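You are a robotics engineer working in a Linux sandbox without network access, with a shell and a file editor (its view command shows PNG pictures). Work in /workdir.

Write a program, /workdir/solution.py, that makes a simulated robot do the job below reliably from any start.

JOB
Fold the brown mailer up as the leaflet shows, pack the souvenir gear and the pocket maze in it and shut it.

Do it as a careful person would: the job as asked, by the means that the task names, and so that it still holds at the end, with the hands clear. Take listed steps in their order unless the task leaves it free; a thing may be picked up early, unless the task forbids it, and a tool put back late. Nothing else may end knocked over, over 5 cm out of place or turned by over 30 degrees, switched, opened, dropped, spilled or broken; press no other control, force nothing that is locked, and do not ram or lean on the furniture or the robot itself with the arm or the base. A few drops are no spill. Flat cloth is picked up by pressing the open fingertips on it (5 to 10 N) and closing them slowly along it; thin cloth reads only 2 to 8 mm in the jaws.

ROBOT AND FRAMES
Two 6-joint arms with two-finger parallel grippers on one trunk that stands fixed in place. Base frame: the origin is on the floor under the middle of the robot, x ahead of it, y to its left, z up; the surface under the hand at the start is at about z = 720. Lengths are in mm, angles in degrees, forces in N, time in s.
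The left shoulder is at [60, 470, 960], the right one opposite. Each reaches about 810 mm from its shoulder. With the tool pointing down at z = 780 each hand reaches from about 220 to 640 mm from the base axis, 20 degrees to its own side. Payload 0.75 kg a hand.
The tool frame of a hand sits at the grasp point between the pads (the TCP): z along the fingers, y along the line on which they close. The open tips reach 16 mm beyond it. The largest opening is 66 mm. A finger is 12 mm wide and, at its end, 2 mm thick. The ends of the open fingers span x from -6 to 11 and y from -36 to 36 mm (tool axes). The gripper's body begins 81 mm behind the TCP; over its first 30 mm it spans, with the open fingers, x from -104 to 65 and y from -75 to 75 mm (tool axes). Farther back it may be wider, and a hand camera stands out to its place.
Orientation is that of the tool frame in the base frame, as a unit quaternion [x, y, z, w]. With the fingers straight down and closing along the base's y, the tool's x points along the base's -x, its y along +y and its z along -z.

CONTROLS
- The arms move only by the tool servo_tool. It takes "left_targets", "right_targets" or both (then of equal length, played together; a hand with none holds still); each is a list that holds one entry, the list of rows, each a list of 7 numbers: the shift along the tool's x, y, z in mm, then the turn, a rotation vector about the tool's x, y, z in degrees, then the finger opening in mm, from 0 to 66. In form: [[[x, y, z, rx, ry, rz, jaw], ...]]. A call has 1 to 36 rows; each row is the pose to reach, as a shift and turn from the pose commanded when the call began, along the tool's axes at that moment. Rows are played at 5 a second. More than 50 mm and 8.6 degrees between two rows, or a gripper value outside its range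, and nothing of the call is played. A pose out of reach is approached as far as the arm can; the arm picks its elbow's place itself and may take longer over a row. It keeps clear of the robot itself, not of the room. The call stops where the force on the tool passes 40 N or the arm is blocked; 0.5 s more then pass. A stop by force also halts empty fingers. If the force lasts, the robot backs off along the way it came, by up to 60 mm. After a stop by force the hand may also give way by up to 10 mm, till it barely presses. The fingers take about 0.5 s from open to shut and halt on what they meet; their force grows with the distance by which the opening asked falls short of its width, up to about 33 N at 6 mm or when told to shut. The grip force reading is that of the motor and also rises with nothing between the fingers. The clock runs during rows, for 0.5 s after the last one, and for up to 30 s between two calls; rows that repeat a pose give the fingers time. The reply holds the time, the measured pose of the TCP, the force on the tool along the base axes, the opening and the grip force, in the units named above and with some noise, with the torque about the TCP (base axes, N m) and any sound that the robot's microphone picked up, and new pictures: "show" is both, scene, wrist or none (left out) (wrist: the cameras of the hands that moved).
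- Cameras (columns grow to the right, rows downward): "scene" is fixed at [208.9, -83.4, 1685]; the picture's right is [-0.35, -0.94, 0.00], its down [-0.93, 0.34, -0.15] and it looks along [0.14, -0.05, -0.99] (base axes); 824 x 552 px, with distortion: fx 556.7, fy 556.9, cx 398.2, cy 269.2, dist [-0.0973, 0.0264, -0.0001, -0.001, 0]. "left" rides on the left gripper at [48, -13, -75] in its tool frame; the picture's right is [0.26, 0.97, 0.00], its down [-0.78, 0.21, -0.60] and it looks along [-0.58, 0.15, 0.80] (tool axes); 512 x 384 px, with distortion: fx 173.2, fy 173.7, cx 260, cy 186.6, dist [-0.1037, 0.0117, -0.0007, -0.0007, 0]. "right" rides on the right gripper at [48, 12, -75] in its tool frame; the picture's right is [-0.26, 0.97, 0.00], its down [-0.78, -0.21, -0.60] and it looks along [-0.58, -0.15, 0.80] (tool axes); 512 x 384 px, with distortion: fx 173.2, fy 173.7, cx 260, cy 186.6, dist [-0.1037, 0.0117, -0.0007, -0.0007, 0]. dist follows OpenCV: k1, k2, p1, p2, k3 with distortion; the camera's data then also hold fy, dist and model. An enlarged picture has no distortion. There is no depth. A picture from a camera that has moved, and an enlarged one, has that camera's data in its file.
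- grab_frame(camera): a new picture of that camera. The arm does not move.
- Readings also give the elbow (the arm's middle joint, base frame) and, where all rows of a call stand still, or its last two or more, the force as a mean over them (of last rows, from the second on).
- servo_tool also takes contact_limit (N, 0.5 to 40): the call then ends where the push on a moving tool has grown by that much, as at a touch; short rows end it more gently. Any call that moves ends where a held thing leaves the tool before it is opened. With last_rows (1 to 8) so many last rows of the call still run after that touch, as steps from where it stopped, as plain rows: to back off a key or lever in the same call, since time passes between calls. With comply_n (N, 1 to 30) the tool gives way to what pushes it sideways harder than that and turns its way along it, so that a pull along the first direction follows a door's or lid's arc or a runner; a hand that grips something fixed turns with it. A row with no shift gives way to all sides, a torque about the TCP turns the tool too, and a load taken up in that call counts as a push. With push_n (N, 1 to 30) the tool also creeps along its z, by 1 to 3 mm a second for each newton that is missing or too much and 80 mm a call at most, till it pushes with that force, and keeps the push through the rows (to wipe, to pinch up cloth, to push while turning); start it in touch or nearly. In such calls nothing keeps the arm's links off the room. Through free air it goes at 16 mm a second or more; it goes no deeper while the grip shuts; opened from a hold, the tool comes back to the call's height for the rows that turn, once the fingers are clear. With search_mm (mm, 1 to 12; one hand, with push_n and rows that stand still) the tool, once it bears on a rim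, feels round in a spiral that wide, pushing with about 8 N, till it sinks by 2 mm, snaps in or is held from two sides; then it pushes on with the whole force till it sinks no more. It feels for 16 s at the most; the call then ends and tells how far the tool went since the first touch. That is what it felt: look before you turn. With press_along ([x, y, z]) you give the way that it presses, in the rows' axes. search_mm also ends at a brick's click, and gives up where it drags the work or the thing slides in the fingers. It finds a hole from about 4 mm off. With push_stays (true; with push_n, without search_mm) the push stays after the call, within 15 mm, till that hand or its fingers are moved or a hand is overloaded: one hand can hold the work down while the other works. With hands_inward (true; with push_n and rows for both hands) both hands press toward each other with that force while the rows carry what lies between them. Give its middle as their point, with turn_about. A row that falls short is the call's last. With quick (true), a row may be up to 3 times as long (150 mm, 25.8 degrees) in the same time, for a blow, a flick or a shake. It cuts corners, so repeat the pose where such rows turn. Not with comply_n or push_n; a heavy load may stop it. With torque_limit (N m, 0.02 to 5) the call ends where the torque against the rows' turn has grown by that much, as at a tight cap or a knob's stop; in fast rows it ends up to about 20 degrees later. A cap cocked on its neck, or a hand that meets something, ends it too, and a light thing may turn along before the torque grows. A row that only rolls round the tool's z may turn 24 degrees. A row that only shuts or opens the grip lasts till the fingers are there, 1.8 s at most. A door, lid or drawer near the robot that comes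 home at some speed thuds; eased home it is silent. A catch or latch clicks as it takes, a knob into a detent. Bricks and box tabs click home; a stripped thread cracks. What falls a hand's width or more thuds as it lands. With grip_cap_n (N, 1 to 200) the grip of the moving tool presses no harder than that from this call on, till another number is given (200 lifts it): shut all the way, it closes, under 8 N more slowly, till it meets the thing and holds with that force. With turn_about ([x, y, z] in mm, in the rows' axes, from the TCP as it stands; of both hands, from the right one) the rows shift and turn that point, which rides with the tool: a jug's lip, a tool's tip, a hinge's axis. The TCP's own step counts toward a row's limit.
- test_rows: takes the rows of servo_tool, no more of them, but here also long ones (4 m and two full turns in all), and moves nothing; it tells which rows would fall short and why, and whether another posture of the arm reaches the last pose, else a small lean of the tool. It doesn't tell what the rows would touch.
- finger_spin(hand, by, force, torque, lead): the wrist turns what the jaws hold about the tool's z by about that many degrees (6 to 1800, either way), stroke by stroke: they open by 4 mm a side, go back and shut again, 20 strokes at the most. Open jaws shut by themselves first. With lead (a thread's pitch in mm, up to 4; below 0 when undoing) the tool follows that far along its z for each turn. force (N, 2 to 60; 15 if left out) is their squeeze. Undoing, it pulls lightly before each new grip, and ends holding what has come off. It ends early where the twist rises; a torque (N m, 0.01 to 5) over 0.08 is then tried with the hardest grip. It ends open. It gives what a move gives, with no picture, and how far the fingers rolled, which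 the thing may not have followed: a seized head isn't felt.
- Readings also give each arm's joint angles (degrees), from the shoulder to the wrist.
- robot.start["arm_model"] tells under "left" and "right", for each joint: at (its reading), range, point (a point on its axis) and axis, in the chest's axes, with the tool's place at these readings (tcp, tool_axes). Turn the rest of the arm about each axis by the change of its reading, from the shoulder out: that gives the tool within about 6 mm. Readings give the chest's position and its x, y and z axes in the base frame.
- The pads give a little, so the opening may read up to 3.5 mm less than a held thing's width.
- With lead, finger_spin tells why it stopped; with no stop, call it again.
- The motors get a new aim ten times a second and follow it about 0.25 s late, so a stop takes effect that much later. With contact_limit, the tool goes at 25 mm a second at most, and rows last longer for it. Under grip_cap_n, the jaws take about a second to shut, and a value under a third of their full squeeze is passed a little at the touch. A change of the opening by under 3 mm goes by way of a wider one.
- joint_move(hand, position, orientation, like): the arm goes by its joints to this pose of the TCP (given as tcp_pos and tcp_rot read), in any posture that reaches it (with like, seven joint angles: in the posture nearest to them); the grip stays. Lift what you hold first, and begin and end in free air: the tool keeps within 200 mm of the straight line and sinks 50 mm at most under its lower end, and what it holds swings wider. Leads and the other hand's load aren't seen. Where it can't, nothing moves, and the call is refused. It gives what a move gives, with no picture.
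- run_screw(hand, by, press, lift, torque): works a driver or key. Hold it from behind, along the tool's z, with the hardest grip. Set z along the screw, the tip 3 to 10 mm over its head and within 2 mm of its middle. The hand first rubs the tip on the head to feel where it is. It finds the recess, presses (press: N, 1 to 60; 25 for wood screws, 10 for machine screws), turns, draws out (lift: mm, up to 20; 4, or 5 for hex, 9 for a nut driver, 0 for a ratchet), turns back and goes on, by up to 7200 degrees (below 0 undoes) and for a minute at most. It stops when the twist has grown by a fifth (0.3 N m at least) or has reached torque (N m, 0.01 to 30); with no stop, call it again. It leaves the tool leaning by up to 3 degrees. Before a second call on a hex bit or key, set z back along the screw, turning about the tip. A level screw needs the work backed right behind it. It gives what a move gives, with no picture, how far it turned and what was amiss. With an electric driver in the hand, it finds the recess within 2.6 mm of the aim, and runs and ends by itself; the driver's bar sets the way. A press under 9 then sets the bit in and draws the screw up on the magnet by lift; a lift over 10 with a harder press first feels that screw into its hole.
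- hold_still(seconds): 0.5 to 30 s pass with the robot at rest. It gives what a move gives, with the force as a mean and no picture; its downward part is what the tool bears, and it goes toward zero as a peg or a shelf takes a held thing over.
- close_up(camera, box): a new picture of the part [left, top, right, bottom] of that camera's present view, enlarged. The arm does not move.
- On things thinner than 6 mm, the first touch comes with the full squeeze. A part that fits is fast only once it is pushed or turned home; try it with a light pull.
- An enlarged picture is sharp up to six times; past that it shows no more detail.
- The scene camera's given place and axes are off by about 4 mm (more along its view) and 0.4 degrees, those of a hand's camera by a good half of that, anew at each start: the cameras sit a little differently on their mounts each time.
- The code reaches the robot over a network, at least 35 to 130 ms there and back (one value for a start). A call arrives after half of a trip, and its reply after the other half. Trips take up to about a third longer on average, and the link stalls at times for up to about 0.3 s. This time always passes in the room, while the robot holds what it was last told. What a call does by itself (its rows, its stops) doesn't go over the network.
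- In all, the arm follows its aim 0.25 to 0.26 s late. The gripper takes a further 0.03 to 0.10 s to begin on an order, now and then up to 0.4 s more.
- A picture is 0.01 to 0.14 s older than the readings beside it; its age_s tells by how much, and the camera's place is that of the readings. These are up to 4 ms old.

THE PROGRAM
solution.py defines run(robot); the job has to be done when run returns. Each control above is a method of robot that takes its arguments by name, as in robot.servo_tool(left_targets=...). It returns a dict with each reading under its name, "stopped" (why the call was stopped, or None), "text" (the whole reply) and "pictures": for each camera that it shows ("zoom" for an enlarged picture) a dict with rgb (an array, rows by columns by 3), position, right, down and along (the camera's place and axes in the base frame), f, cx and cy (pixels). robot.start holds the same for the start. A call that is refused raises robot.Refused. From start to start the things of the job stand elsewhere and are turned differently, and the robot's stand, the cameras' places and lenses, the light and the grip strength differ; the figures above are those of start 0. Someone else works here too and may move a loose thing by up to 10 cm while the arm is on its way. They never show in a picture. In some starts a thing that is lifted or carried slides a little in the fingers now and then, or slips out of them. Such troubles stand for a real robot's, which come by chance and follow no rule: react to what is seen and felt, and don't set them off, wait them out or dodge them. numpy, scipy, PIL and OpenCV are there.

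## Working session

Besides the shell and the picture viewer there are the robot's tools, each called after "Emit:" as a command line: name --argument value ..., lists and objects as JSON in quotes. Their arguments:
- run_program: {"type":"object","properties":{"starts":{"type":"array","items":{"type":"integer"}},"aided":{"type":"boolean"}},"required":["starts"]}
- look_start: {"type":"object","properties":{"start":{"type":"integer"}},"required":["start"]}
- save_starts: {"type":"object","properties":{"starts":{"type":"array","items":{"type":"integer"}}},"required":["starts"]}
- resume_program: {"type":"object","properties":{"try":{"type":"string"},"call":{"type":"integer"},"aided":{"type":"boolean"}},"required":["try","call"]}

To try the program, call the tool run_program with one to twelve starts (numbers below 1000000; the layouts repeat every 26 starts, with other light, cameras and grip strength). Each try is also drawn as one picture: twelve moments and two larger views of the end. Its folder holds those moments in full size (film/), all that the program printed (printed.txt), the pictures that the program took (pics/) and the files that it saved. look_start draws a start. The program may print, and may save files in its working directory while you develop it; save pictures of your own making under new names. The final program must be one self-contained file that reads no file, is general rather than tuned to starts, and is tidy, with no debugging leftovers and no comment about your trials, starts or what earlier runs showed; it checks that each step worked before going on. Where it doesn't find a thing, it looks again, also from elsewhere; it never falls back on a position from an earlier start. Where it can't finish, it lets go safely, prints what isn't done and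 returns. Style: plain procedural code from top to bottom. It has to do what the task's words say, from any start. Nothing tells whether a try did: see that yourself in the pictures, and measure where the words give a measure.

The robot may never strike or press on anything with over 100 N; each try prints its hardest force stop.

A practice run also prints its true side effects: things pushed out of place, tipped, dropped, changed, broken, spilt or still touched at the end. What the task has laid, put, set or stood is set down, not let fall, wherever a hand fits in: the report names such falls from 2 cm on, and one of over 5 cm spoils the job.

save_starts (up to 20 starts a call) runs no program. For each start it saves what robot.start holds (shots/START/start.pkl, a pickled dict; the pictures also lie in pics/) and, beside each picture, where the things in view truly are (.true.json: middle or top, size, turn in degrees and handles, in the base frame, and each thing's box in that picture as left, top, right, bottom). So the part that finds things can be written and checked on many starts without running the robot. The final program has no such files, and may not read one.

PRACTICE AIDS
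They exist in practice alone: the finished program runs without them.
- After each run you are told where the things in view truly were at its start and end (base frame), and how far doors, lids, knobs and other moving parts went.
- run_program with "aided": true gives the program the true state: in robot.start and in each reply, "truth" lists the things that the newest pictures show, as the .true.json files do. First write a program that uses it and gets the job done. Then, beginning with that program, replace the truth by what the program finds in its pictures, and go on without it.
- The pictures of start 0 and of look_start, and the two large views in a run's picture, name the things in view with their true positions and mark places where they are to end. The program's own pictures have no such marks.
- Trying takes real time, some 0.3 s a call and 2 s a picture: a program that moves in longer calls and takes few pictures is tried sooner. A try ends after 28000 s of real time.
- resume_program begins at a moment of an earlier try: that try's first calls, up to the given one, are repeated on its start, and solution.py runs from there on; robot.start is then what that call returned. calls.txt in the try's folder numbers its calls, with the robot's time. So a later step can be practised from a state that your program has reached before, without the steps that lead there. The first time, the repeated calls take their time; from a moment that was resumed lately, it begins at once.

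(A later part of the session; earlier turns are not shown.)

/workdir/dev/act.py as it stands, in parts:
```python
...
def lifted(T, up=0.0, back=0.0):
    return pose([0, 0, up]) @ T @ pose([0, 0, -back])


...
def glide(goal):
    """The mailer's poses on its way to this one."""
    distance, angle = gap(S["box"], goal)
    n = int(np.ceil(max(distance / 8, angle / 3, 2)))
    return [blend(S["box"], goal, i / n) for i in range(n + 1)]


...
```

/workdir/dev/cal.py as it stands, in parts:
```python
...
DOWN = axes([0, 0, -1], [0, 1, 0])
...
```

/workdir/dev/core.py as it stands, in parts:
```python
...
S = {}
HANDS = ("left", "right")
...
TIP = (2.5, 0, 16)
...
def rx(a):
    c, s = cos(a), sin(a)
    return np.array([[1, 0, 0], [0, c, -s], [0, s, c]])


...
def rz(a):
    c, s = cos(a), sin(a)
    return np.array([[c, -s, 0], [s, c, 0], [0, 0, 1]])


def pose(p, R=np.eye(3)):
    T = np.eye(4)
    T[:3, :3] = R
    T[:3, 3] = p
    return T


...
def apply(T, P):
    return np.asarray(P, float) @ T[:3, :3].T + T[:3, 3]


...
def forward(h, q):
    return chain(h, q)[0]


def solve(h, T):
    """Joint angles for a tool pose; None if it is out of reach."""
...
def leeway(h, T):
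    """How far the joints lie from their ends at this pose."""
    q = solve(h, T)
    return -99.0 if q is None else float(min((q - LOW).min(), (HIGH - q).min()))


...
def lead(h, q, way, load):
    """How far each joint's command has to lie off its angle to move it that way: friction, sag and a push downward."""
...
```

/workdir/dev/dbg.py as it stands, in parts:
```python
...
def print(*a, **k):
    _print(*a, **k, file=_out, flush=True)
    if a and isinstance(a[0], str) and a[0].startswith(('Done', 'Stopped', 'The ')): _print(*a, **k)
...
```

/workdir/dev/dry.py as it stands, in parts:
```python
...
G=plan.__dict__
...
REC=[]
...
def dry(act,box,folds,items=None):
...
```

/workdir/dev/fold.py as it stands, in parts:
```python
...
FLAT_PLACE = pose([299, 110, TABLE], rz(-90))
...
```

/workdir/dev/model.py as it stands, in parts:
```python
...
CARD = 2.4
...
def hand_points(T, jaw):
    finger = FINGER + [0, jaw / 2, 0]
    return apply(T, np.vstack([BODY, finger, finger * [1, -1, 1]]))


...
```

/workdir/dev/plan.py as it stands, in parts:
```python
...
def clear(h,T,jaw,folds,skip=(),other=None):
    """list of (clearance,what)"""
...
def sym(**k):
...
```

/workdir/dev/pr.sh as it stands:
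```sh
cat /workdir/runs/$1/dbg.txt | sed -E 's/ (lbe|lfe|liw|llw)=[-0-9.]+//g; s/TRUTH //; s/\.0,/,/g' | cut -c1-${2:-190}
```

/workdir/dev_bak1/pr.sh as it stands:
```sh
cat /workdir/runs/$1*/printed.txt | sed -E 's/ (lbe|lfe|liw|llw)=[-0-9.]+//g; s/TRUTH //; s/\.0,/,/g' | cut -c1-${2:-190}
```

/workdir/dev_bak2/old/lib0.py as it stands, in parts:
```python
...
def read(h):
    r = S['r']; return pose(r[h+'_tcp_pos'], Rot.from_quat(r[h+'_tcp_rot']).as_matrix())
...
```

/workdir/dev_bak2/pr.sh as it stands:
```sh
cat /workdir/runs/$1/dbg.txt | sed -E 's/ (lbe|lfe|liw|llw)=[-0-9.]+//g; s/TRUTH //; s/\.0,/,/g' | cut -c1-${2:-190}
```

```bash
cd /workdir/dev; sh pr.sh 064_start16 160 | head -22; for s in 5 22 4 2 17; do echo == $s; sh pr.sh 066_start$s 160 | sed '/MARK laid/q' | grep "fit\|press\|survey"; done; grep -n "" /workdir/runs/066_start6/calls.txt | sed -n '200,208p;254,259p' | cut -c1-200
```

```text
1.0 0.95 0.88 0.99 0.95 1.0 0.97 0.89 0.98 0.99 0.95 0.99 calib 0.7148928823318617 [-0.1  0.1  0.1 -0.9 -0.2 -2.5  0.7  0.7  2.7 -0.1  0.1  0.1 -0.6 -0.1 -0.   
found souvenir gear [250.4 -82. ] None
found pocket maze [546.2 -19.1] (270, -130, 880)
pick pocket maze right [ 4.7  4.4 -7.7] [546.2 -19.1] [548.8 -17.4] [543, -23, 728.0]
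gripped j54.7 g30.5 F[  3.9 -11.8   3.7] [320, 151, 721.0] -67.0 0 
carried pocket maze [522.7 -67.7]
pick souvenir gear right [-1.9  4.3 -8.8] [250.4 -82. ] [259.2 -75.1] [257, -81, 728.0]
gripped j53.7 g29.8 F[ 4.7 -4.6  3.3] [320, 151, 721.0] -67.0 0 
carried souvenir gear [ 490.7 -129.7]
  fit left 0.48 0.99 [326.9 107. ] -76.8 moved [ 3.  29.9] 
survey [324, 103, 722.0] -77.0 0 
  fit left 0.98 [306.8 107.3] -84.9 moved [2.7 9.8] 
survey [304, 104, 722.0] -85.0 0 
  fit left 0.96 [303.3 108. ] -86.6 moved [2.  6.3] 
survey [300, 104, 722.0] -87.0 0 
 [300, 104, 722.0] -87.0 0 
MARK laid out call 124 t 215.1
  fit left 0.99 [303.5 107.3] -86.5 moved [0.8 0.1] 
shut j57.6 g5.4 F[-0.1  0.6 19.7] [300, 104, 722.0] -87.0 0 
rolled j47.0 g8.7 F[-14.8 -12.2  25.8] [300, 105, 722.0] -87.0 0
  fit left 0.95 [303.5 104.2] -87.7 moved [ 3.1 -0.1] lw=12.6
survey [301, 101, 722.0] -88.0 0
== 5
  fit left 0.94 [289.8  27.4] -112.4 moved [-0.1 -0. ] 
survey [289, 23, 721.0] -113.0 0 
press l tip [-125.1   30.3    2.7] err [-0.1  0.3  0.3] rot [-0.   0.1  0.1] F [-2.5 -4.3 13.4] w 0.0 23.7
press r tip [125.2  31.3   3.3] err [0.2 1.3 0.9] rot [ 0.2 -0.   1. ] F [ 8.9 -1.5 16.7] w 0.0 24.2
  fit left 0.95 [309.5 108.1] -95.4 moved [ 1.9 10.5] 
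survey [310, 103, 722.0] -96.0 0 
  fit left 0.95 [309.6 108.4] -95.5 moved [-0.4  0.1] 
survey [310, 103, 722.0] -96.0 0 
press l tip [-122.8   29.6    2.7] err [ 2.2 -0.4  0.3] rot [-0.  -0.3 -0.3] F [-3.6 -4.5 17.5] w 0.0 24.0
press r tip [122.7  30.7   3. ] err [-2.3  0.7  0.6] rot [-0.1  0.2 -0.6] F [ 4.3 -1.3 13.4] w 0.1 23.3
  fit left 0.96 [306.1 107.9] -93.7 moved [2.1 7.1] 
survey [306, 103, 722.0] -94.0 0 
  fit left 0.94 [306.2 108. ] -93.7 moved [-0.1  0.1] 
survey [306, 103, 722.0] -94.0 0 
press l tip [-123.8   31.4    2.9] err [1.2 1.4 0.5] rot [ 0.4 -0.2 -0. ] F [-5.2 -5.9 16.1] w 0.0 23.9
press r tip [122.4  31.8   3.1] err [-2.6  1.8  0.7] rot [ 0.2  0.4 -0.3] F [ 4.6 -1.  14.8] w 0.1 23.5
  fit left 0.94 [304.6 106.5] -92.7 moved [3.5 5.6] 
survey [305, 101, 722.0] -93.0 0 
== 22
  fit left 0.94 [360.4  29.7] -126.9 moved [-1.2  0.7] 
survey [360, 27, 721.0] -127.0 0 
press l tip [-123.9  -21.6    1.9] err [ 1.1  3.4 -0.5] rot [ 0.7 -0.2 -0. ] F [-1.8 -8.2  9.6] w 0.0 20.9
press r tip [123.6  29.3   1.6] err [-1.4 -0.7 -0.8] rot [-0.1 -0.2 -0.2] F [-0.2  0.4 18.7] w 0.5 19.6
  fit left 0.80 [321.8 102.4] -101.2 moved [ 7.6 22.8] 
survey [325, 99, 722.0] -101.0 0 
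  fit left 0.96 [324.1 102. ] -101.4 moved [-0.1  2.4] 
survey [325, 99, 722.0] -101.0 0 
press l tip [-124.5   30.6    1.8] err [ 0.5  0.6 -0.6] rot [ 0.1 -0.2 -0. ] F [-3.7 -7.2 12.6] w 0.0 21.0
press r tip [122.9  30.3   1.8] err [-2.1  0.3 -0.6] rot [ 0.   0.3 -0.3] F [-4.   0.5 17.3] w 0.0 18.8
  fit left 0.97 [310.2 109.8] -95.9 moved [ 0.2 11.2] 
survey [312, 108, 722.0] -96.0 0 
  fit left 0.95 [310.3 110.2] -95.8 moved [-0.4  0.1] 
survey [312, 108, 722.0] -96.0 0 
press l tip [-124.2   32.5    2.1] err [ 0.8  2.5 -0.3] rot [ 0.  -0.3 -0.1] F [-4.5 -6.7 12.9] w 0.0 20.0
press r tip [123.2  28.5   1.7] err [-1.8 -1.5 -0.7] rot [-0.1  0.1  0.2] F [ 1.2  1.1 18.2] w 0.0 18.9
  fit left 0.96 [305.3 110.6] -93.2 moved [-0.6  6.3] 
survey [307, 109, 722.0] -93.0 0 
== 4
  fit left 0.97 [325.9  -8.8] -57.9 moved [ 0.2 -0.5] 
survey [325, -11, 721.0] -58.0 0 
press l tip [-122.6   29.7    2. ] err [ 2.4 -0.3 -0.4] rot [ 0.1 -0.2 -0.5] F [-2.9  0.2 11. ] w 0.0 23.3
press r tip [124.3  31.8   3. ] err [-0.7  1.8  0.6] rot [0.  0.1 0.1] F [ 1.2 -1.5 13.1] w 0.1 25.5
  fit left 0.96 [297.1  98.8] -84.9 moved [11.2 -1.9] 
survey [297, 96, 722.0] -85.0 0 
  fit left 0.97 [297.2  98.8] -85.0 moved [0.  0.1] 
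survey [297, 96, 722.0] -85.0 0 
press l tip [-123.3   32.1    1.7] err [ 1.7  2.1 -0.7] rot [ 0.1 -0.   0.3] F [-2.7 -3.5 10.4] w 0.0 26.2
press r tip [123.3  29.4   2.5] err [-1.7 -0.6  0.1] rot [0.1 0.1 0. ] F [ 4.9 -3.  12.4] w 0.0 23.7
  fit left 0.95 [297.  103.2] -87.4 moved [ 6.8 -2. ] 
survey [296, 100, 722.0] -87.0 0 
== 2
  fit left 0.95 [336.7  84.3] -108.9 moved [-0.9 -0.7] 
survey [335, 81, 721.0] -109.0 0 
press l tip [-124.5   30.8    2.1] err [ 0.5  0.8 -0.3] rot [ 0.2 -0.2 -0. ] F [-1.  -7.  10.8] w 0.0 18.7
press r tip [124.3  30.6   2.8] err [-0.7  0.6  0.4] rot [ 0.1 -0.1  0.6] F [ 1.9 -0.2 15.6] w 0.0 19.3
  fit left 0.97 [316.1 109.5] -97.2 moved [ 0.5 17.1] 
survey [315, 106, 722.0] -97.0 0 
  fit left 0.95 [316.5 109.9] -97.2 moved [-0.4  0.3] 
survey [315, 106, 722.0] -97.0 0 
press l tip [-124.4   29.7    2. ] err [ 0.6 -0.3 -0.4] rot [-0.1 -0.2  0.1] F [-3.8 -4.9 19.4] w 0.0 18.7
press r tip [124.9  27.6   2.7] err [-0.1 -2.4  0.3] rot [-0.5  0.  -0.2] F [10.9 -4.5 15.8] w 0.1 17.6
  fit left 0.96 [309.4 110.6] -93.9 moved [-0.6 10.4] 
survey [308, 108, 722.0] -94.0 0 
  fit left 0.96 [309.5 111. ] -93.9 moved [-0.4  0.1] 
survey [308, 108, 722.0] -94.0 0 
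press l tip [-126.8   28.8    2.2] err [-1.8 -1.2 -0.2] rot [-0.2  0.   0.2] F [-5.6 -8.  21.9] w 0.1 17.7
press r tip [124.   30.8   2.7] err [-1.   0.8  0.3] rot [ 0.  -0.1  0. ] F [-0.7  2.3 20.1] w 0.1 17.8
  fit left 0.95 [305.1 110. ] -92.3 moved [0.  6.1] 
survey [304, 107, 722.0] -92.0 0 
== 17
  fit left 0.88 [269.9  75.2] -109.6 moved [-1.3  0.2] 
survey [264, 71, 721.0] -110.0 0 
press l tip [-125.5   31.4    2.8] err [-0.5  1.4  0.4] rot [ 0.2 -0.  -0.1] F [-1.5 -4.  14.2] w 0.1 23.8
press r tip [125.2  31.    3.2] err [0.2 1.  0.8] rot [-0.1 -0.1 -0.1] F [10.4 -1.1 19.6] w 0.0 25.7
  fit left 0.92 [301.4 111.1] -92.4 moved [-1.1  2.4] 
survey [296, 106, 722.0] -93.0 0 
200:200 364.4 s grab_frame
201:201 366.1 s servo_tool
202:202 367.0 s servo_tool
203:203 367.9 s servo_tool
204:204 368.8 s servo_tool
205:205 370.0 s servo_tool
206:206 370.8 s servo_tool
207:207 371.6 s joint_move
208:208 372.3 s servo_tool
254:254 448.2 s servo_tool
255:255 450.2 s servo_tool
256:256 451.4 s servo_tool
257:257 451.5 s grab_frame
258:258 452.6 s servo_tool
259:259 453.3 s joint_move
```

View /workdir/runs/066_start16/film.png

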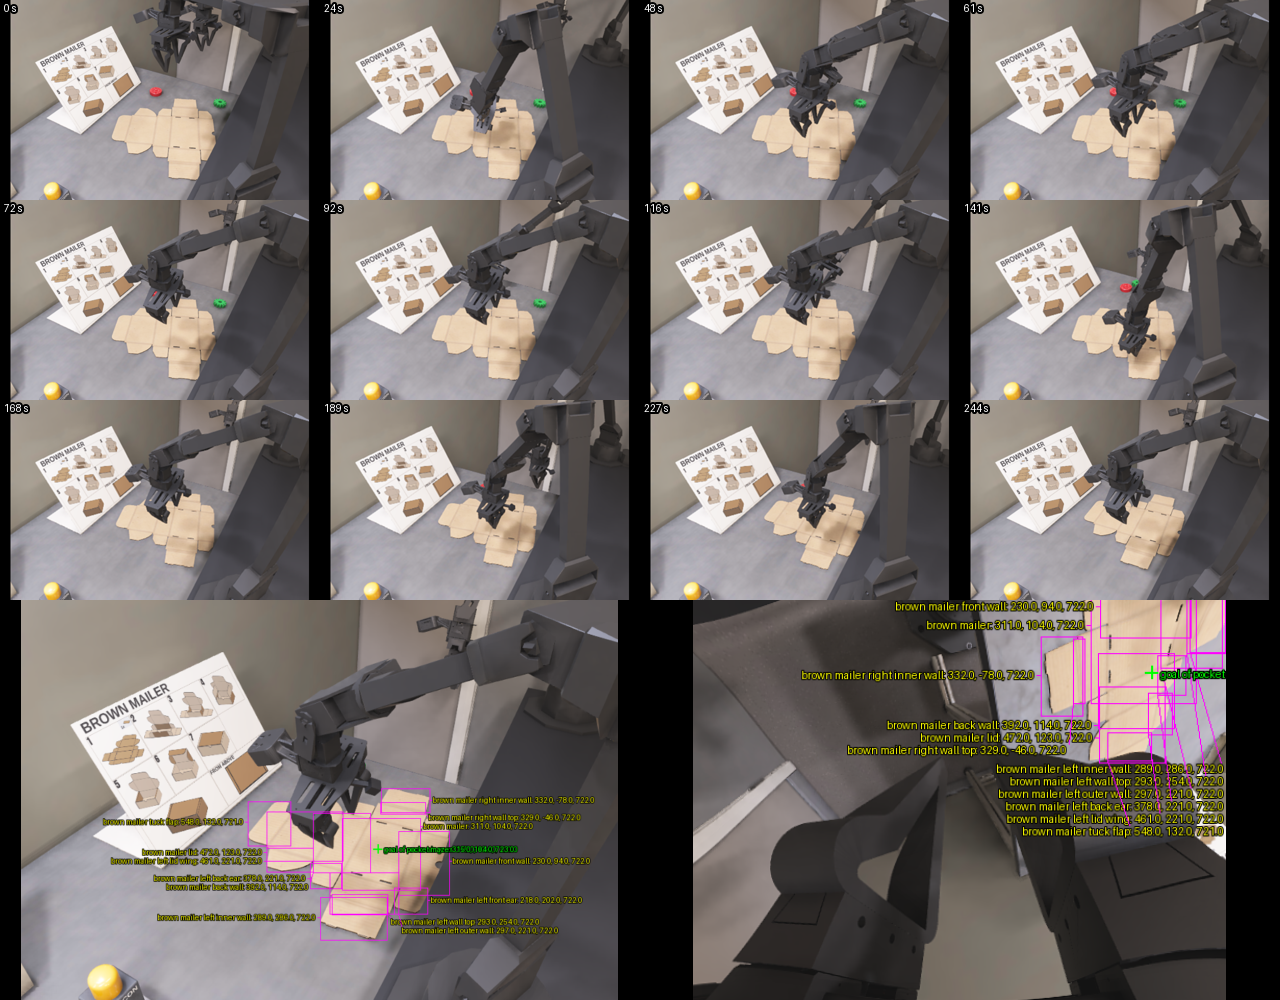

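```bash
cd /workdir/dev; cat > t23.py <<'E'
from ov import *
import glob,json
S.update(offset={h:np.zeros(6) for h in HANDS},trim={h:np.zeros((2,6)) for h in HANDS},folds={})
S['box']=pose([388,223,720],rz(-64))
h='right'
for u,v in ((185,20),(185,-20),(200,-30)):
  tips=[apply(b,[u,v,CARD]) for b in glide(FLAT_PLACE)]
  for yaw in (0,-25,-45):
    row=[]
    for out in range(15,56,5):
        R=rz(yaw)@rx(out)@DOWN@rz(yaw)
        path=[pose(t-R@TIP,R) for t in tips]
        w=min((leeway(h,lifted(T,up)),i) for i,T in enumerate(path) for up in (0,60))
        row.append('%d:%d@%d'%(out,*w))
    print(u,v,yaw,*row)
E
python t23.py; for d in /workdir/runs/06[346]*; do grep -h -o "calib.*" $d/dbg.txt | tail -1 | python -c "
import sys,re
t=sys.stdin.read()
if t:
    x=[float(a) for a in re.findall(r'-?\d+\.\d*',t)]; print('${d##*/}', '%.1f'%x[0], x[1:7], x[13:19])"; done
```

```text
185 20 0 15:-99@0 20:-99@0 25:-99@0 30:-99@0 35:-7@0 40:-4@0 45:-3@0 50:-2@0 55:-2@0
185 20 -25 15:-99@0 20:-99@0 25:-6@0 30:0@0 35:2@0 40:4@0 45:5@0 50:4@18 55:3@18
185 20 -45 15:-99@0 20:-99@0 25:-5@0 30:0@0 35:-11@16 40:-11@17 45:-9@11 50:-8@6 55:-9@1
185 -20 0 15:-99@0 20:-3@0 25:1@0 30:3@0 35:5@0 40:6@0 45:6@0 50:5@0 55:5@0
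185 -20 -25 15:-3@0 20:2@0 25:2@18 30:0@16 35:1@17 40:-1@18 45:-3@18 50:-3@18 55:-4@18
185 -20 -45 15:-3@0 20:3@0 25:6@0 30:5@15 35:-10@15 40:-11@9 45:-11@9 50:-11@0 55:-4@0
200 -30 0 15:-1@0 20:2@0 25:5@0 30:7@0 35:8@0 40:8@0 45:8@0 50:8@0 55:7@0
200 -30 -25 15:2@0 20:6@0 25:0@18 30:1@14 35:0@18 40:-2@18 45:-3@18 50:-4@18 55:-4@18
200 -30 -45 15:3@0 20:7@0 25:6@18 30:-6@18 35:-9@13 40:-11@7 45:-11@7 50:-8@1 55:5@0
064_start1 1.2 [-1.1, -0.1, 0.2, 3.0, -0.1, -1.1] [-0.6, -0.1, -0.1, 2.1, 0.4, 0.5]
064_start16 0.7 [-0.1, 0.1, 0.1, -0.9, -0.2, -2.5] [-0.6, -0.1, -0.0, 3.1, -1.4, 2.4]
064_start18 1.5 [0.0, -0.1, 0.1, 1.1, 0.5, -1.9] [0.9, 0.4, 0.1, -3.5, 0.8, -1.5]
064_start2 1.2 [-0.7, -0.1, 0.5, 0.4, -0.4, 2.0] [-0.3, 0.1, -0.1, 1.7, -1.1, 1.7]
064_start21 0.8 [-0.8, -0.0, 0.1, 1.7, 1.6, -0.0] [0.6, 0.4, -0.2, -1.6, 0.3, -0.8]
064_start25 1.6 [1.3, 0.0, 0.0, -2.9, 0.0, -5.0] [0.9, 0.2, 0.1, -2.7, -0.4, 0.9]
064_start4 0.9 [-0.4, -0.0, 0.6, -0.1, -0.9, -3.5] [-0.9, -0.4, 0.3, 3.1, -0.7, -0.7]
064_start5 2.9 [0.3, -0.3, 0.1, -0.4, 0.4, -3.5] [-0.9, 0.1, -0.3, 4.6, -0.2, -0.2]
064_start6 1.2 [-2.3, -0.1, -0.3, 5.9, 0.8, 0.7] [-0.0, 0.2, 0.2, -0.5, -1.0, 3.3]
064_start8 0.8 [-0.6, -0.1, -0.2, 3.3, -1.5, -2.2] [0.1, 0.1, 0.0, -1.7, 0.1, 0.0]
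064_start9 0.9 [-0.4, 0.1, -0.5, 1.8, -0.5, 2.8] [0.8, 0.4, -0.3, -2.4, -1.6, 1.5]
066_start1 1.1 [-1.1, -0.0, 0.1, 3.0, -0.0, -1.1] [-0.6, -0.1, -0.0, 2.1, 0.3, 0.6]
066_start16 0.6 [-0.2, -0.1, 0.3, -0.9, -0.2, -2.5] [-0.5, -0.1, -0.1, 3.1, -1.4, 2.6]
066_start17 1.3 [0.3, 0.3, -0.2, -2.3, -0.6, -1.0] [0.3, 0.3, -0.1, -0.5, -2.6, 1.2]
066_start2 1.1 [-0.6, -0.1, 0.5, 0.3, -0.4, 2.1] [-0.4, -0.1, 0.1, 1.6, -1.1, 1.7]
066_start22 1.1 [-1.1, 0.0, 0.2, 2.0, 0.7, 2.6] [-1.2, -0.3, 0.5, 3.6, -0.1, -2.3]
066_start4 0.9 [-0.3, -0.1, 0.7, -0.1, -0.9, -3.4] [-0.9, -0.5, 0.6, 3.2, -0.8, -0.7]
066_start5 1.1 [-0.1, -0.1, 0.1, -0.6, 0.6, -3.9] [-0.9, -0.1, -0.5, 4.7, -0.5, 0.0]
066_start6 1.0 [-2.4, -0.1, -0.2, 5.9, 0.8, 0.5] [0.0, 0.2, 0.2, -0.5, -1.0, 3.2]grep: /workdir/runs/063_start0/dbg.txt: No such file or directory
grep: /workdir/runs/063_start11/dbg.txt: No such file or directory
grep: /workdir/runs/063_start3/dbg.txt: No such file or directory
grep: /workdir/runs/063_start7/dbg.txt: No such file or directory
```

```bash
cd /workdir/dev; cat > p16.py <<'E'
from dry import *
import sys
S['offset']={h:np.zeros(6) for h in HANDS}; S['trim']={h:np.zeros((2,6)) for h in HANDS}
G['truth']=nop; G['grip']=nop; G['print']=nop; G['snapshot']=nop
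G['side_closed']=lambda h,c=[0]: (c.__setitem__(0,c[0]+1), c[0]%2==0)[1]
G['width']=lambda h: 3
PL=[]
def _play(paths,jaws=None,rest=0,**o):
    for h,p in paths.items():
        jaw=(jaws or {}).get(h,S['jaw'][h]); J=[jaw]*len(p) if np.isscalar(jaw) else list(jaw)+[jaw[-1]]*len(p)
        for T,j in zip(p,J):
            REC.append((h,T,j)); q=solve(h,T)
            if q is not None:
                L=S['load'].get(h,(np.zeros(3),TIP)); C=forward(h,q+lead(h,q,np.zeros(6),L))
                P=hand_points(forward(h,solve(h,C)-S['offset'][h]),j); d=np.maximum(P[:,0]-178,P[:,2]-856); PL.append((h,d.min(),len(REC),P[d.argmin()]))
        S['aim'][h]=p[-1]; S['jaw'][h]=J[len(p)-1]
G['play']=_play
def run(tag,act,folds,centre):
    out=[]
    for off in (np.zeros(6),np.array([-2.4,-.1,-.2,5.9,.8,.5])):
        S['offset']={h:off for h in HANDS}; PL.clear(); S['holder']=None
        r=dry(act,pose([*centre,720],rz(-90)),folds)
        out.append(' '.join('%s:%d@%d'%(h[0],*min((d,i) for k,d,i,P in PL if k==h)) for h in HANDS if any(k==h for k,*_ in PL)))
    print('%-12s'%tag,' | '.join(out),'  reach',' '.join('%s:%s%s'%(h[0],*w) for h,w in sorted(r.items())))
g=lambda n:G[n]
if __name__=='__main__':
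  run('wing',g('pry_wing'),{},(299,110)); run('lift',g('lift_back'),{},(299,110))
  for c in ((355,30),(370,30),(380,30)):
    print(c)
    for h in HANDS: run('side '+h,lambda:g('pry_side')(h),{'back':41},c)
    run('pry front',g('pry_front'),{'back':41},c)
    run('front',g('raise_front'),{'back':41,'front':14},c)
    run('back',g('raise_back'),{'back':41,'front':82},c)
    for h in HANDS: run('ears '+h,lambda:g('fold_ears')(h),{'back':82,'front':78},c)
    f={'back':82,'front':80,**sym(front_ear=82,back_ear=82,inner=13)}
    for h in HANDS: run('raise '+h,lambda:g('raise_side')(h),f,c)
    f={**f,**sym(outer=42)}
    for h in HANDS: run('close '+h,lambda:g('close_side')(h),f,c)
E
python p16.py
```

```text
wing         l:128@1 | l:123@1   reach l:6.0q2+@47
lift         l:33@79 r:20@37 | l:16@79 r:9@37   reach l:21.0q2+@42 r:19.0q5-@30
(355, 30)
side left    l:104@3 | l:100@3   reach l:20.0q2+@44
side right   r:109@4 | r:100@18   reach r:11.0q2+@45
pry front    l:11@25 | l:0@25   reach l:16.0q2+@52
front        l:4@37 r:98@4 | l:-6@38 r:93@5   reach l:23.0q2+@80 r:22.0q2+@16
back         l:118@20 r:83@5 | l:104@86 r:74@7   reach l:12.0q2+@45 r:29.0q2+@16
ears left    l:40@30 r:83@5 | l:21@39 r:74@7   reach l:24.0q5-@129 r:29.0q2+@16
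ears right   l:82@5 r:39@32 | l:74@7 r:20@40   reach l:31.0q2+@17 r:18.0q5-@131
raise left   l:82@33 r:22@22 | l:74@34 r:7@22   reach l:30.0q2+@44 r:19.0q5-@20
raise right  l:22@24 r:78@35 | l:8@24 r:70@36   reach l:13.0q5-@22 r:29.0q2+@47
close left   l:15@136 r:22@22 | l:7@141 r:7@22   reach l:15.0q6-@104 r:19.0q5-@20
close right  l:22@24 r:15@134 | l:8@24 r:5@139   reach l:13.0q5-@22 r:18.0q2+@59
(370, 30)
side left    l:109@3 | l:105@3   reach l:18.0q2+@44
side right   r:114@4 | r:110@4   reach r:10.0q2+@46
pry front    l:26@25 | l:15@25   reach l:14.0q2+@53
front        l:19@38 r:103@4 | l:8@40 r:98@4   reach l:21.0q2+@83 r:21.0q2+@15
back         l:120@20 r:89@5 | l:118@20 r:82@6   reach l:10.0q2+@45 r:28.0q2+@16
ears left    l:52@29 r:89@5 | l:36@38 r:82@6   reach l:23.0q5-@131 r:28.0q2+@16
ears right   l:88@5 r:51@28 | l:82@6 r:35@38   reach l:30.0q2+@16 r:18.0q5-@130
raise left   l:86@33 r:37@24 | l:82@34 r:22@24   reach l:29.0q2+@45 r:20.0q5-@22
raise right  l:37@26 r:84@36 | l:23@26 r:77@36   reach l:14.0q5-@24 r:28.0q2+@49
close left   l:28@138 r:37@24 | l:20@143 r:22@24   reach l:15.0q6-@106 r:20.0q5-@22
close right  l:37@26 r:28@139 | l:23@26 r:18@144   reach l:14.0q5-@24 r:16.0q2+@62
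(380, 30)
side left    l:112@3 | l:107@3   reach l:17.0q2+@45
side right   r:119@4 | r:115@4   reach r:8.0q2+@46
pry front    l:36@25 | l:25@25   reach l:12.0q2+@53
front        l:29@37 r:106@3 | l:18@39 r:101@4   reach l:20.0q2+@81 r:20.0q2+@14
back         l:121@19 r:92@4 | l:119@19 r:86@5   reach l:8.0q2+@45 r:27.0q2+@15
ears left    l:58@26 r:92@4 | l:46@29 r:86@5   reach l:23.0q5-@130 r:27.0q2+@15
ears right   l:90@4 r:57@27 | l:85@5 r:44@30   reach l:29.0q2+@16 r:18.0q5-@131
raise left   l:90@33 r:47@24 | l:85@34 r:32@24   reach l:29.0q2+@45 r:21.0q5-@22
raise right  l:47@26 r:88@36 | l:33@26 r:82@37   reach l:15.0q5-@24 r:27.0q2+@52
close left   l:36@140 r:47@24 | l:28@143 r:32@24   reach l:15.0q6-@106 r:21.0q5-@22
close right  l:47@26 r:36@141 | l:33@26 r:26@144   reach l:15.0q5-@24 r:14.0q2+@62
```

```bash
cd /workdir/dev; for s in 17 5; do echo == $s; sh pr.sh 066_start$s 150 | sed -n '/MARK centred/,/MARK pried/p' | grep -v "^survey"; done; for s in 22 4; do echo == $s; sh pr.sh 066_start$s 130 | tac | sed -n '/MARK packed/,/MARK closed/p' | tac | grep -v "^survey"; done
```

```text
== 17
MARK centred call 172 t 342.7
  fit right 0.97 [350.   33.5] -90.9 moved [ 2.1 -0.9] 
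shut j63.3 g7.8 F[ 3.6 -3.1 19.7] [344, 31, 722.0] -92.0 0 bw=40.6
rolled j59.2 g11.2 F[12.9 -8.6 26.5] [344, 31, 722.0] -92.0 0 bw=40.6 riw=36.9 rwt=4.0
  fit right 0.91 0.91 [350.9  33.6] -91.1 moved [-0.1  0.9] ri=14.9
  fit left 0.95 [351.1  35.6] -91.1 moved [-2.   0.1] 
shut j61.6 g4.5 F[-3.8 -2.3 20.8] [345, 31, 722.0] -92.0 0 bw=40.5 riw=15.0
rolled j59.1 g11.8 F[-6.8 -5.5 23.6] [345, 31, 722.0] -92.0 0 bw=40.5 lwt=3.4 riw=15.0
  fit left 0.90 0.89 [351.9  35.7] -91.4 moved [-0.2  0.9] li=14.7
  fit left 0.99 [350.5  34.8] -91.6 moved [ 1.  -1.4] 
shut j61.9 g6.4 F[-2.6 -3.  26. ] [344, 31, 722.0] -92.0 0 bw=40.5
rolled j45.7 g0.0 F[-5.  -7.  21.7] [344, 31, 722.0] -91.0 0 bw=40.4 fw=6.7
  fit left 0.92 0.92 [357.7  35. ] -91.3 moved [-0.4  7.2] f=4.8
  fit left 0.98 [355.5  33.9] -91.4 moved [ 1.1 -2.1] 
shut j64.7 g5.7 F[-4.6 -4.7 24.3] [350, 29, 722.0] -91.0 0 bw=40.0 fw=7.2
rolled j56.1 g10.5 F[-7.5 -9.3 24.8] [349, 29, 721.0] -91.0 0 bw=40.0 fw=42.7
  fit left 0.88 0.91 [359.6  33.9] -91.0 moved [-0.1  4.1] f=14.7
 None None None 
MARK pried call 246 t 467.4
== 5
MARK centred call 201 t 370.7
  fit right 0.88 [352.1  35.4] -91.0 moved [1.  0.9] 
shut j64.3 g4.1 F[ 8.2 -4.8 25.6] [352, 31, 722.0] -91.0 0 bw=40.5
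rolled j59.5 g10.7 F[11.3 -5.4 25. ] [352, 31, 722.0] -91.0 0 bw=40.5 riw=35.9 rwt=3.9
  fit right 0.93 0.94 [352.2  36.9] -91.0 moved [-1.5  0.1] ri=14.9
  fit left 0.92 [351.4  36.7] -91.1 moved [ 0.2 -0.8] 
shut j64.5 g4.9 F[-7.5 -4.  25.5] [352, 33, 721.0] -91.0 0 bw=40.5 riw=15.0
rolled j59.2 g11.5 F[-8.6 -5.  24.7] [352, 33, 722.0] -91.0 0 bw=40.5 lwt=3.8 riw=15.0
  fit left 0.93 0.93 [351.1  38. ] -91.4 moved [-1.3 -0.3] li=14.9
  fit left 0.98 [352.6  38. ] -91.2 moved [-0.   1.5] 
shut j60.4 g8.6 F[-2.2 -1.1 21.9] [352, 32, 722.0] -91.0 0 bw=40.5
rolled j49.7 g0.0 F[-3.8 -5.  22.1] [352, 33, 722.0] -91.0 0 bw=40.4 fw=4.3
  fit left 0.93 0.93 [356.4  37.4] -90.6 moved [0.5 3.8] f=5.3
  fit left 0.99 [356.8  36.6] -90.6 moved [0.8 0.4] 
shut j61.8 g8.6 F[-6.  -4.3 21.9] [356, 32, 722.0] -91.0 0 bw=40.2 fw=5.6
rolled j56.1 g12.5 F[-6.4 -8.3 22. ] [356, 32, 721.0] -91.0 0 bw=40.2 fw=41.0
  fit left 0.93 0.94 [358.3  37.5] -90.7 moved [-1.   1.5] f=15.8
 None None None 
MARK pried call 277 t 496.1
== 22
MARK closed call 461 t 919.5
  fit right 0.94 [340.9  38.3] -91.2 moved [1.7 2.9] b=84.5
detour right [1, 19] 19
pick souvenir gear right [ 2.6 -0.1 -9.7] [ 490.9 -129.2] [ 488.5 -128.4] [490, -132, 728.0]
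gripped j65.9 g0.0 F[ 6.4 -5.7  2.8] [342, 34, 721.0] -91.0 0 bw=84.1 low=89.5 lwt=83.5 rbe=89.4 riw=97.9 row=89.6 rwt=81.3
detour right [2, 17] 17
  fit right 0.95 [340.7  38.1] -91.1 moved [ 0.2 -0.2] b=84.3
inside souvenir gear 0 
found souvenir gear [ 487.3 -138.7] None
leg souvenir gear [15.1]
pick souvenir gear right [ 0.8  1.1 -9.9] [ 487.3 -138.7] [ 490.8 -128.6] [490, -132, 728.0]
gripped j52.1 g26.8 F[ 5.7 -5.8  3.4] [342, 34, 721.0] -91.0 0 bw=84.1 fw=91.1 low=89.5 lwt=83.5 rbe=89.4 riw=97.9 row=89.6 rwt=81
carried souvenir gear [ 490.7 -131.2]
detour right [2, 19] 19
pick souvenir gear right [ 2.6 -0.  -9.7] [ 490.7 -131.2] [ 488.2 -130.7] [490, -134, 728.0]
gripped j52.5 g27.3 F[-0.1 -0.4  4.6] [342, 34, 721.0] -91.0 0 bw=84.1 fw=91.1 low=89.5 lwt=83.5 rbe=89.4 riw=97.9 row=89.6 rwt=81
down j52.4 g27.0 F[13.3 -6.3  6.2] [342, 34, 721.0] -91.0 0 bw=84.1 fw=91.1 low=89.5 lwt=83.5 rbe=89.4 riw=97.9 row=89.6 rwt=81.3
 r tip [-31.2  14.7  16.4] err [-3.2  1.7  5. ] rot [0.3 0.4 0.3] F [13.3 -6.3  6.2] w 52.4 27.0
inside souvenir gear 444 [-28.3  14.1  14. ]
detour right [14, 25] 25
  fit right 0.94 [341.3  38.1] -91.2 moved [-0.   0.5] b=84.5
leg pocket maze [12.8]
detour right [1, 6, 25] 25
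pick pocket maze right [ 2.1  6.1 -7.7] [522.4 -69.5] [522.4 -68.8] [522, -73, 728.0]
gripped j53.1 g27.1 F[ 3.6 -5.2  3.7] [342, 34, 721.0] -91.0 0 bw=84.1 low=89.5 lwt=83.5 rbe=89.4 riw=97.9 row=89.6 rwt=81.3
carried pocket maze [ 491.  -129.7]
pick pocket maze right [ 2.6 -0.1 -9.7] [ 491.  -129.7] [ 489.  -130.8] [491, -134, 728.0]
gripped j54.1 g27.1 F[ 2.5 -2.3  3.2] [342, 34, 721.0] -91.0 0 bw=84.1 fw=91.1 low=89.5 lwt=83.5 rbe=89.4 riw=97.9 row=89.6 rwt=81
down j54.1 g26.3 F[11.2 -4.8 13.7] [342, 38, 721.0] -92.0 0 bw=84.1 fw=91.1 low=89.5 lwt=83.5 rbe=89.4 riw=97.9 row=89.6 rwt=81.3
 r tip [23.  -5.9 20.7] err [-4.   0.1  9.3] rot [0.3 0.6 0.5] F [11.2 -4.8 13.7] w 54.1 26.3
inside pocket maze 704 [25.7 -6.4 14. ]
  fit right 0.90 [340.7  40.2] -94.3 moved [-2.1 -0.6] b=83.9
 None None None 
MARK packed call 547 t 1079.7
== 4
MARK closed call 447 t 887.5
  fit right 0.96 [336.5  37.3] -89.7 moved [ 2.7 -1.5] b=84.3
detour right [1, 21] 21
pick souvenir gear right [ 2.6  0.  -9.7] [ 493.3 -129. ] [ 491.  -129.9] [491, -133, 728.0]
gripped j54.0 g33.1 F[ 3.9 -4.5  3.3] [336, 34, 721.0] -90.0 0 bw=84.0 low=89.6 lwt=80.2 rbe=89.4 rfe=89.5 riw=96.8 row=89.6 rwt=8
down j54.0 g33.2 F[ 9.7 -4.8  5.8] [336, 34, 721.0] -90.0 0 bw=84.0 fw=90.7 low=89.6 lwt=80.2 rbe=89.4 rfe=89.5 riw=96.8 row=89.6 
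 r tip [-29.2  11.9  12.6] err [-1.2 -1.1  1.2] rot [-0.3  0.2  0.1] F [ 9.7 -4.8  5.8] w 54.0 33.2
inside souvenir gear 452 [-29.6  12.1  14. ]
detour right [14, 25] 25
  fit right 0.98 [336.7  37.4] -89.6 moved [-0.2  0.2] b=84.3
leg pocket maze [12.8]
detour right [1, 7, 25] 25
pick pocket maze right [ 2.1  6.1 -7.7] [521.5 -68.3] [521.4 -66.5] [519, -73, 728.0]
gripped j0.0 g22.9 F[ 2.4 -3.1  2.4] [336, 34, 721.0] -90.0 0 bw=84.0 low=89.6 lwt=80.2 rbe=89.4 rfe=89.5 riw=96.8 row=89.6 rwt=82
leg pocket maze [12.7]
pick pocket maze right [ 2.1  6.1 -7.7] [521.4 -66.5] [ 511.7 -128.5] [508, -133, 728.0]
leg pocket maze [14.9]
pick pocket maze right [ 1.7  1.3 -9.8] [ 511.7 -128.5] [ 511.  -129.6] [508, -133, 728.0]
gripped j54.4 g33.3 F[ 5.6 -7.7  2.6] [336, 34, 721.0] -90.0 0 bw=84.0 low=89.6 lwt=80.2 rbe=89.4 rfe=89.5 riw=96.8 row=89.6 rwt=8
carried pocket maze [ 490.6 -129.9]
detour right [6, 19] 19
pick pocket maze right [ 2.6  0.  -9.7] [ 490.6 -129.9] [ 488.2 -129.7] [488, -133, 728.0]
gripped j53.8 g32.7 F[ 4.1 -4.7  4.2] [336, 34, 721.0] -90.0 0 bw=84.0 low=89.6 lwt=80.2 rbe=89.4 rfe=89.5 riw=96.8 row=89.6 rwt=8
down j53.8 g32.9 F[11.8 -5.3 12.5] [336, 37, 721.0] -90.0 0 bw=84.0 fw=90.7 low=89.6 lwt=80.2 rbe=89.4 rfe=89.5 riw=96.8 row=89.6 
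 r tip [23.6 -4.9 20.5] err [-3.4  1.1  9.1] rot [0.5 0.7 0.4] F [11.8 -5.3 12.5] w 53.8 32.9
inside pocket maze 707 [23.2 -5.1 14. ]
  fit right 0.91 [334.8  39.2] -93.3 moved [-1.8 -1.9] b=83.3
 None None None 
MARK packed call 519 t 1021.2
```

```bash
cd /workdir/dev; for s in 4 22; do echo == $s; sed -n '/MARK wings/,$p' /workdir/runs/066_start$s/dbg.txt | sed -E 's/ (lbe|lfe|liw|low|lwt|rbe|rfe|riw|row|rwt)=[-0-9.]+//g; s/TRUTH //; s/\.0,/,/g; s/np.float64//' | cut -c1-170; done
```

```text
== 4
MARK wings call 588 t 1198.8
  fit left 0.91 [341.7  38.4] -93.2 moved [-1.1 -1.9] b=80.5
survey [343, 37, 721.0] -92.0 0 bw=83.2 fw=88.5 llw=94.2 rlw=92.1
detour left [5, 18] 18
lid ((37.0), 86) [340, 39, 721.0] -90.0 0 bw=91.3 fw=88.4 llw=94.2 l=49.4 rlw=92.1 tf=69.2
 l tip [-11.5 -47.7 115.1] err [-0.   1.9  1.7] rot [ 0.4 -0.1 -0.2] F [1.7 3.4 5.8] w 65.9 0.1
lid (85, 86) [340, 39, 721.0] -90.0 0 bw=91.3 fw=88.4 llw=94.2 l=10.5 rlw=92.1 tf=74.4
 l tip [ -9.1  11.7 145.9] err [ 2.5 -0.4 -0.6] rot [-0.1  0.1  0.2] F [-9.  -8.8 -1.1] w 65.9 0.1
detour left [0, 12] 12
  fit left 0.86 0.49 [337.9  41.1] -91.3 moved [-2.5 -3.9] l=17.9 b=90.3
survey [340, 39, 721.0] -90.0 0 bw=91.3 fw=88.4 llw=94.2 l=17.4 rlw=92.1 tf=58.3
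 None None None 
MARK creased call 599 t 1222.3
  fit left 0.88 [339.6  39.7] -90.8 moved [1.3 1.7] b=90.5
survey [340, 39, 721.0] -90.0 0 bw=91.3 fw=88.4 llw=94.2 l=17.4 rlw=92.1 tf=58.3
detour left [22, 25] 25
lid ((37.0), 86) [340, 39, 721.0] -90.0 0 bw=91.3 fw=88.4 llw=94.2 l=51.0 rlw=92.1 tf=69.8
 l tip [-12.  -47.7 114.8] err [-0.4  1.9  1.4] rot [ 0.2 -0.2 -0. ] F [0.8 1.1 5.7] w 65.9 0.1
lid (36, 65, 118) [339, 39, 721.0] -90.0 0 fw=88.5 llw=94.1 l=55.9 rlw=92.1 tf=112.8
 l tip [-10.7 -22.6  92.2] err [ 0.8 -3.7 -0.7] rot [ 0.  -0.  -0.3] F [ 9.   2.7 -0.8] w 37.1 3.4
stopped: 608 stopped in row 6 (left hand): the held thing left the tool; the commanded pose is now the measured one
lid (13, 65, 100, 15) [340, 42, 721.0] -90.0 0 fw=88.5 llw=94.1 l=79.1 rlw=92.0 tf=98.4
 l tip [-13.4 -31.   68.7] err [-1.8 -0.2 -3.9] rot [-0.4  0.5 -0. ] F [-7.1 -3.9  3.8] w 38.9 0.2
lid (-1, 67) [329, 42, 721.0] -89.0 0 fw=88.5 llw=94.1 l=91.3 rlw=92.0 tf=88.2
 l tip [-13.6 -48.2  59.1] err [-2.1  0.4 -1.6] rot [ 0.   0.5 -0.2] F [-1.   2.4 14.9] w 65.7 0.1
detour left [10, 23] 23
  fit left 0.98 0.98 0.72 0.58 [330.1  42.8] -89.9 moved [-2.9 -9.6] l=85.2
survey [329, 41, 721.0] -89.0 0 bw=91.3 fw=88.5 llw=94.1 l=91.3 rlw=92.0 tf=88.3
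  probe lid 25 168 0.25
  probe lid 54 66 0.14
Done.
end [329, 41, 721.0] -89.0 0 fw=88.5 llw=94.1 l=91.3 tf=88.3
 None None None 
MARK end call 629 t 1277.4
== 22
MARK wings call 617 t 1256.1
  fit left 0.92 [346.9  37.2] -93.5 moved [-1.7 -1.6] b=80.9
survey [351, 36, 721.0] -92.0 0 bw=83.1 fw=89.5 llw=89.8 rlw=92.1 tf=68.8
detour left [5, 17] 17
lid ((37.0), 86) [345, 39, 722.0] -89.0 0 bw=91.3 fw=89.5 llw=89.8 l=48.0 rlw=92.1 tf=68.8
 l tip [-12.8 -47.8 116.3] err [-1.3  1.8  2.9] rot [ 0.4 -0.2  0.2] F [ 8.3  8.9 -0.2] w 65.9 1.0
lid (85, 86) [345, 39, 721.0] -89.0 0 bw=91.3 fw=89.5 llw=89.8 l=9.8 rlw=92.1 tf=77.0
 l tip [ -8.7   9.6 147.2] err [ 2.8 -2.4  0.8] rot [ 0.  -0.4 -0.4] F [-9.4 -9.2 -0.4] w 65.8 1.0
detour left [1, 13] 13
  fit left 0.89 0.57 [341.1  41.4] -90.1 moved [-3.8 -6. ] l=17.0 b=90.8
survey [345, 39, 722.0] -89.0 0 bw=91.3 fw=89.5 llw=89.8 l=17.2 rlw=92.0 tf=59.1
 None None None 
MARK creased call 628 t 1279.2
  fit left 0.89 [343.1  39.8] -89.7 moved [1.7 1.9] b=91.0
survey [345, 39, 722.0] -89.0 0 bw=91.3 fw=89.5 llw=89.8 l=17.2 rlw=92.0 tf=59.1
detour left [23, 25] 25
lid ((37.0), 86) [345, 39, 721.0] -89.0 0 bw=91.3 fw=89.5 llw=89.8 l=51.4 rlw=92.0 tf=69.5
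 l tip [-11.4 -48.2 114.6] err [0.1 1.4 1.2] rot [ 0.3 -0.4 -0. ] F [1.8 1.9 4.8] w 65.6 0.2
lid (36, 65, 118) [345, 39, 721.0] -89.0 0 fw=89.9 llw=89.7 l=59.0 rlw=92.0 tf=109.9
 l tip [-10.9 -23.7  90.7] err [ 0.6 -4.8 -2.2] rot [-0.6  0.2 -0.5] F [ 7.4  0.8 -0.9] w 39.0 1.4
lid (13, 65, 100, 15) [345, 40, 721.0] -89.0 0 bw=91.3 fw=89.9 llw=89.7 l=79.6 rlw=92.0 tf=98.7
 l tip [-11.6 -30.5  68.2] err [-0.1  0.2 -4.3] rot [ 0.2  0.7 -0.3] F [-8.7 -4.1  3.8] w 39.0 0.7
lid (-1, 67) [344, 40, 721.0] -89.0 0 fw=89.1 llw=89.7 l=91.3 rlw=92.0 tf=88.2
 l tip [-14.2 -48.5  59. ] err [-2.7  0.1 -1.7] rot [ 0.1  0.5 -0.3] F [ 1.2  2.7 13.4] w 66.2 0.1
detour left [10, 22] 22
  fit left 0.95 0.96 0.72 0.51 [340.9  41.6] -89.2 moved [-1.9 -2.2] l=85.2
survey [345, 40, 721.0] -89.0 0 bw=91.3 fw=89.0 llw=89.7 l=91.3 rlw=92.0 tf=88.3
  probe lid 25 171 0.25
  probe lid 54 67 0.16
Done.
end [345, 40, 721.0] -89.0 0 fw=89.0 llw=89.7 l=91.3
 None None None 
MARK end call 656 t 1332.2
```

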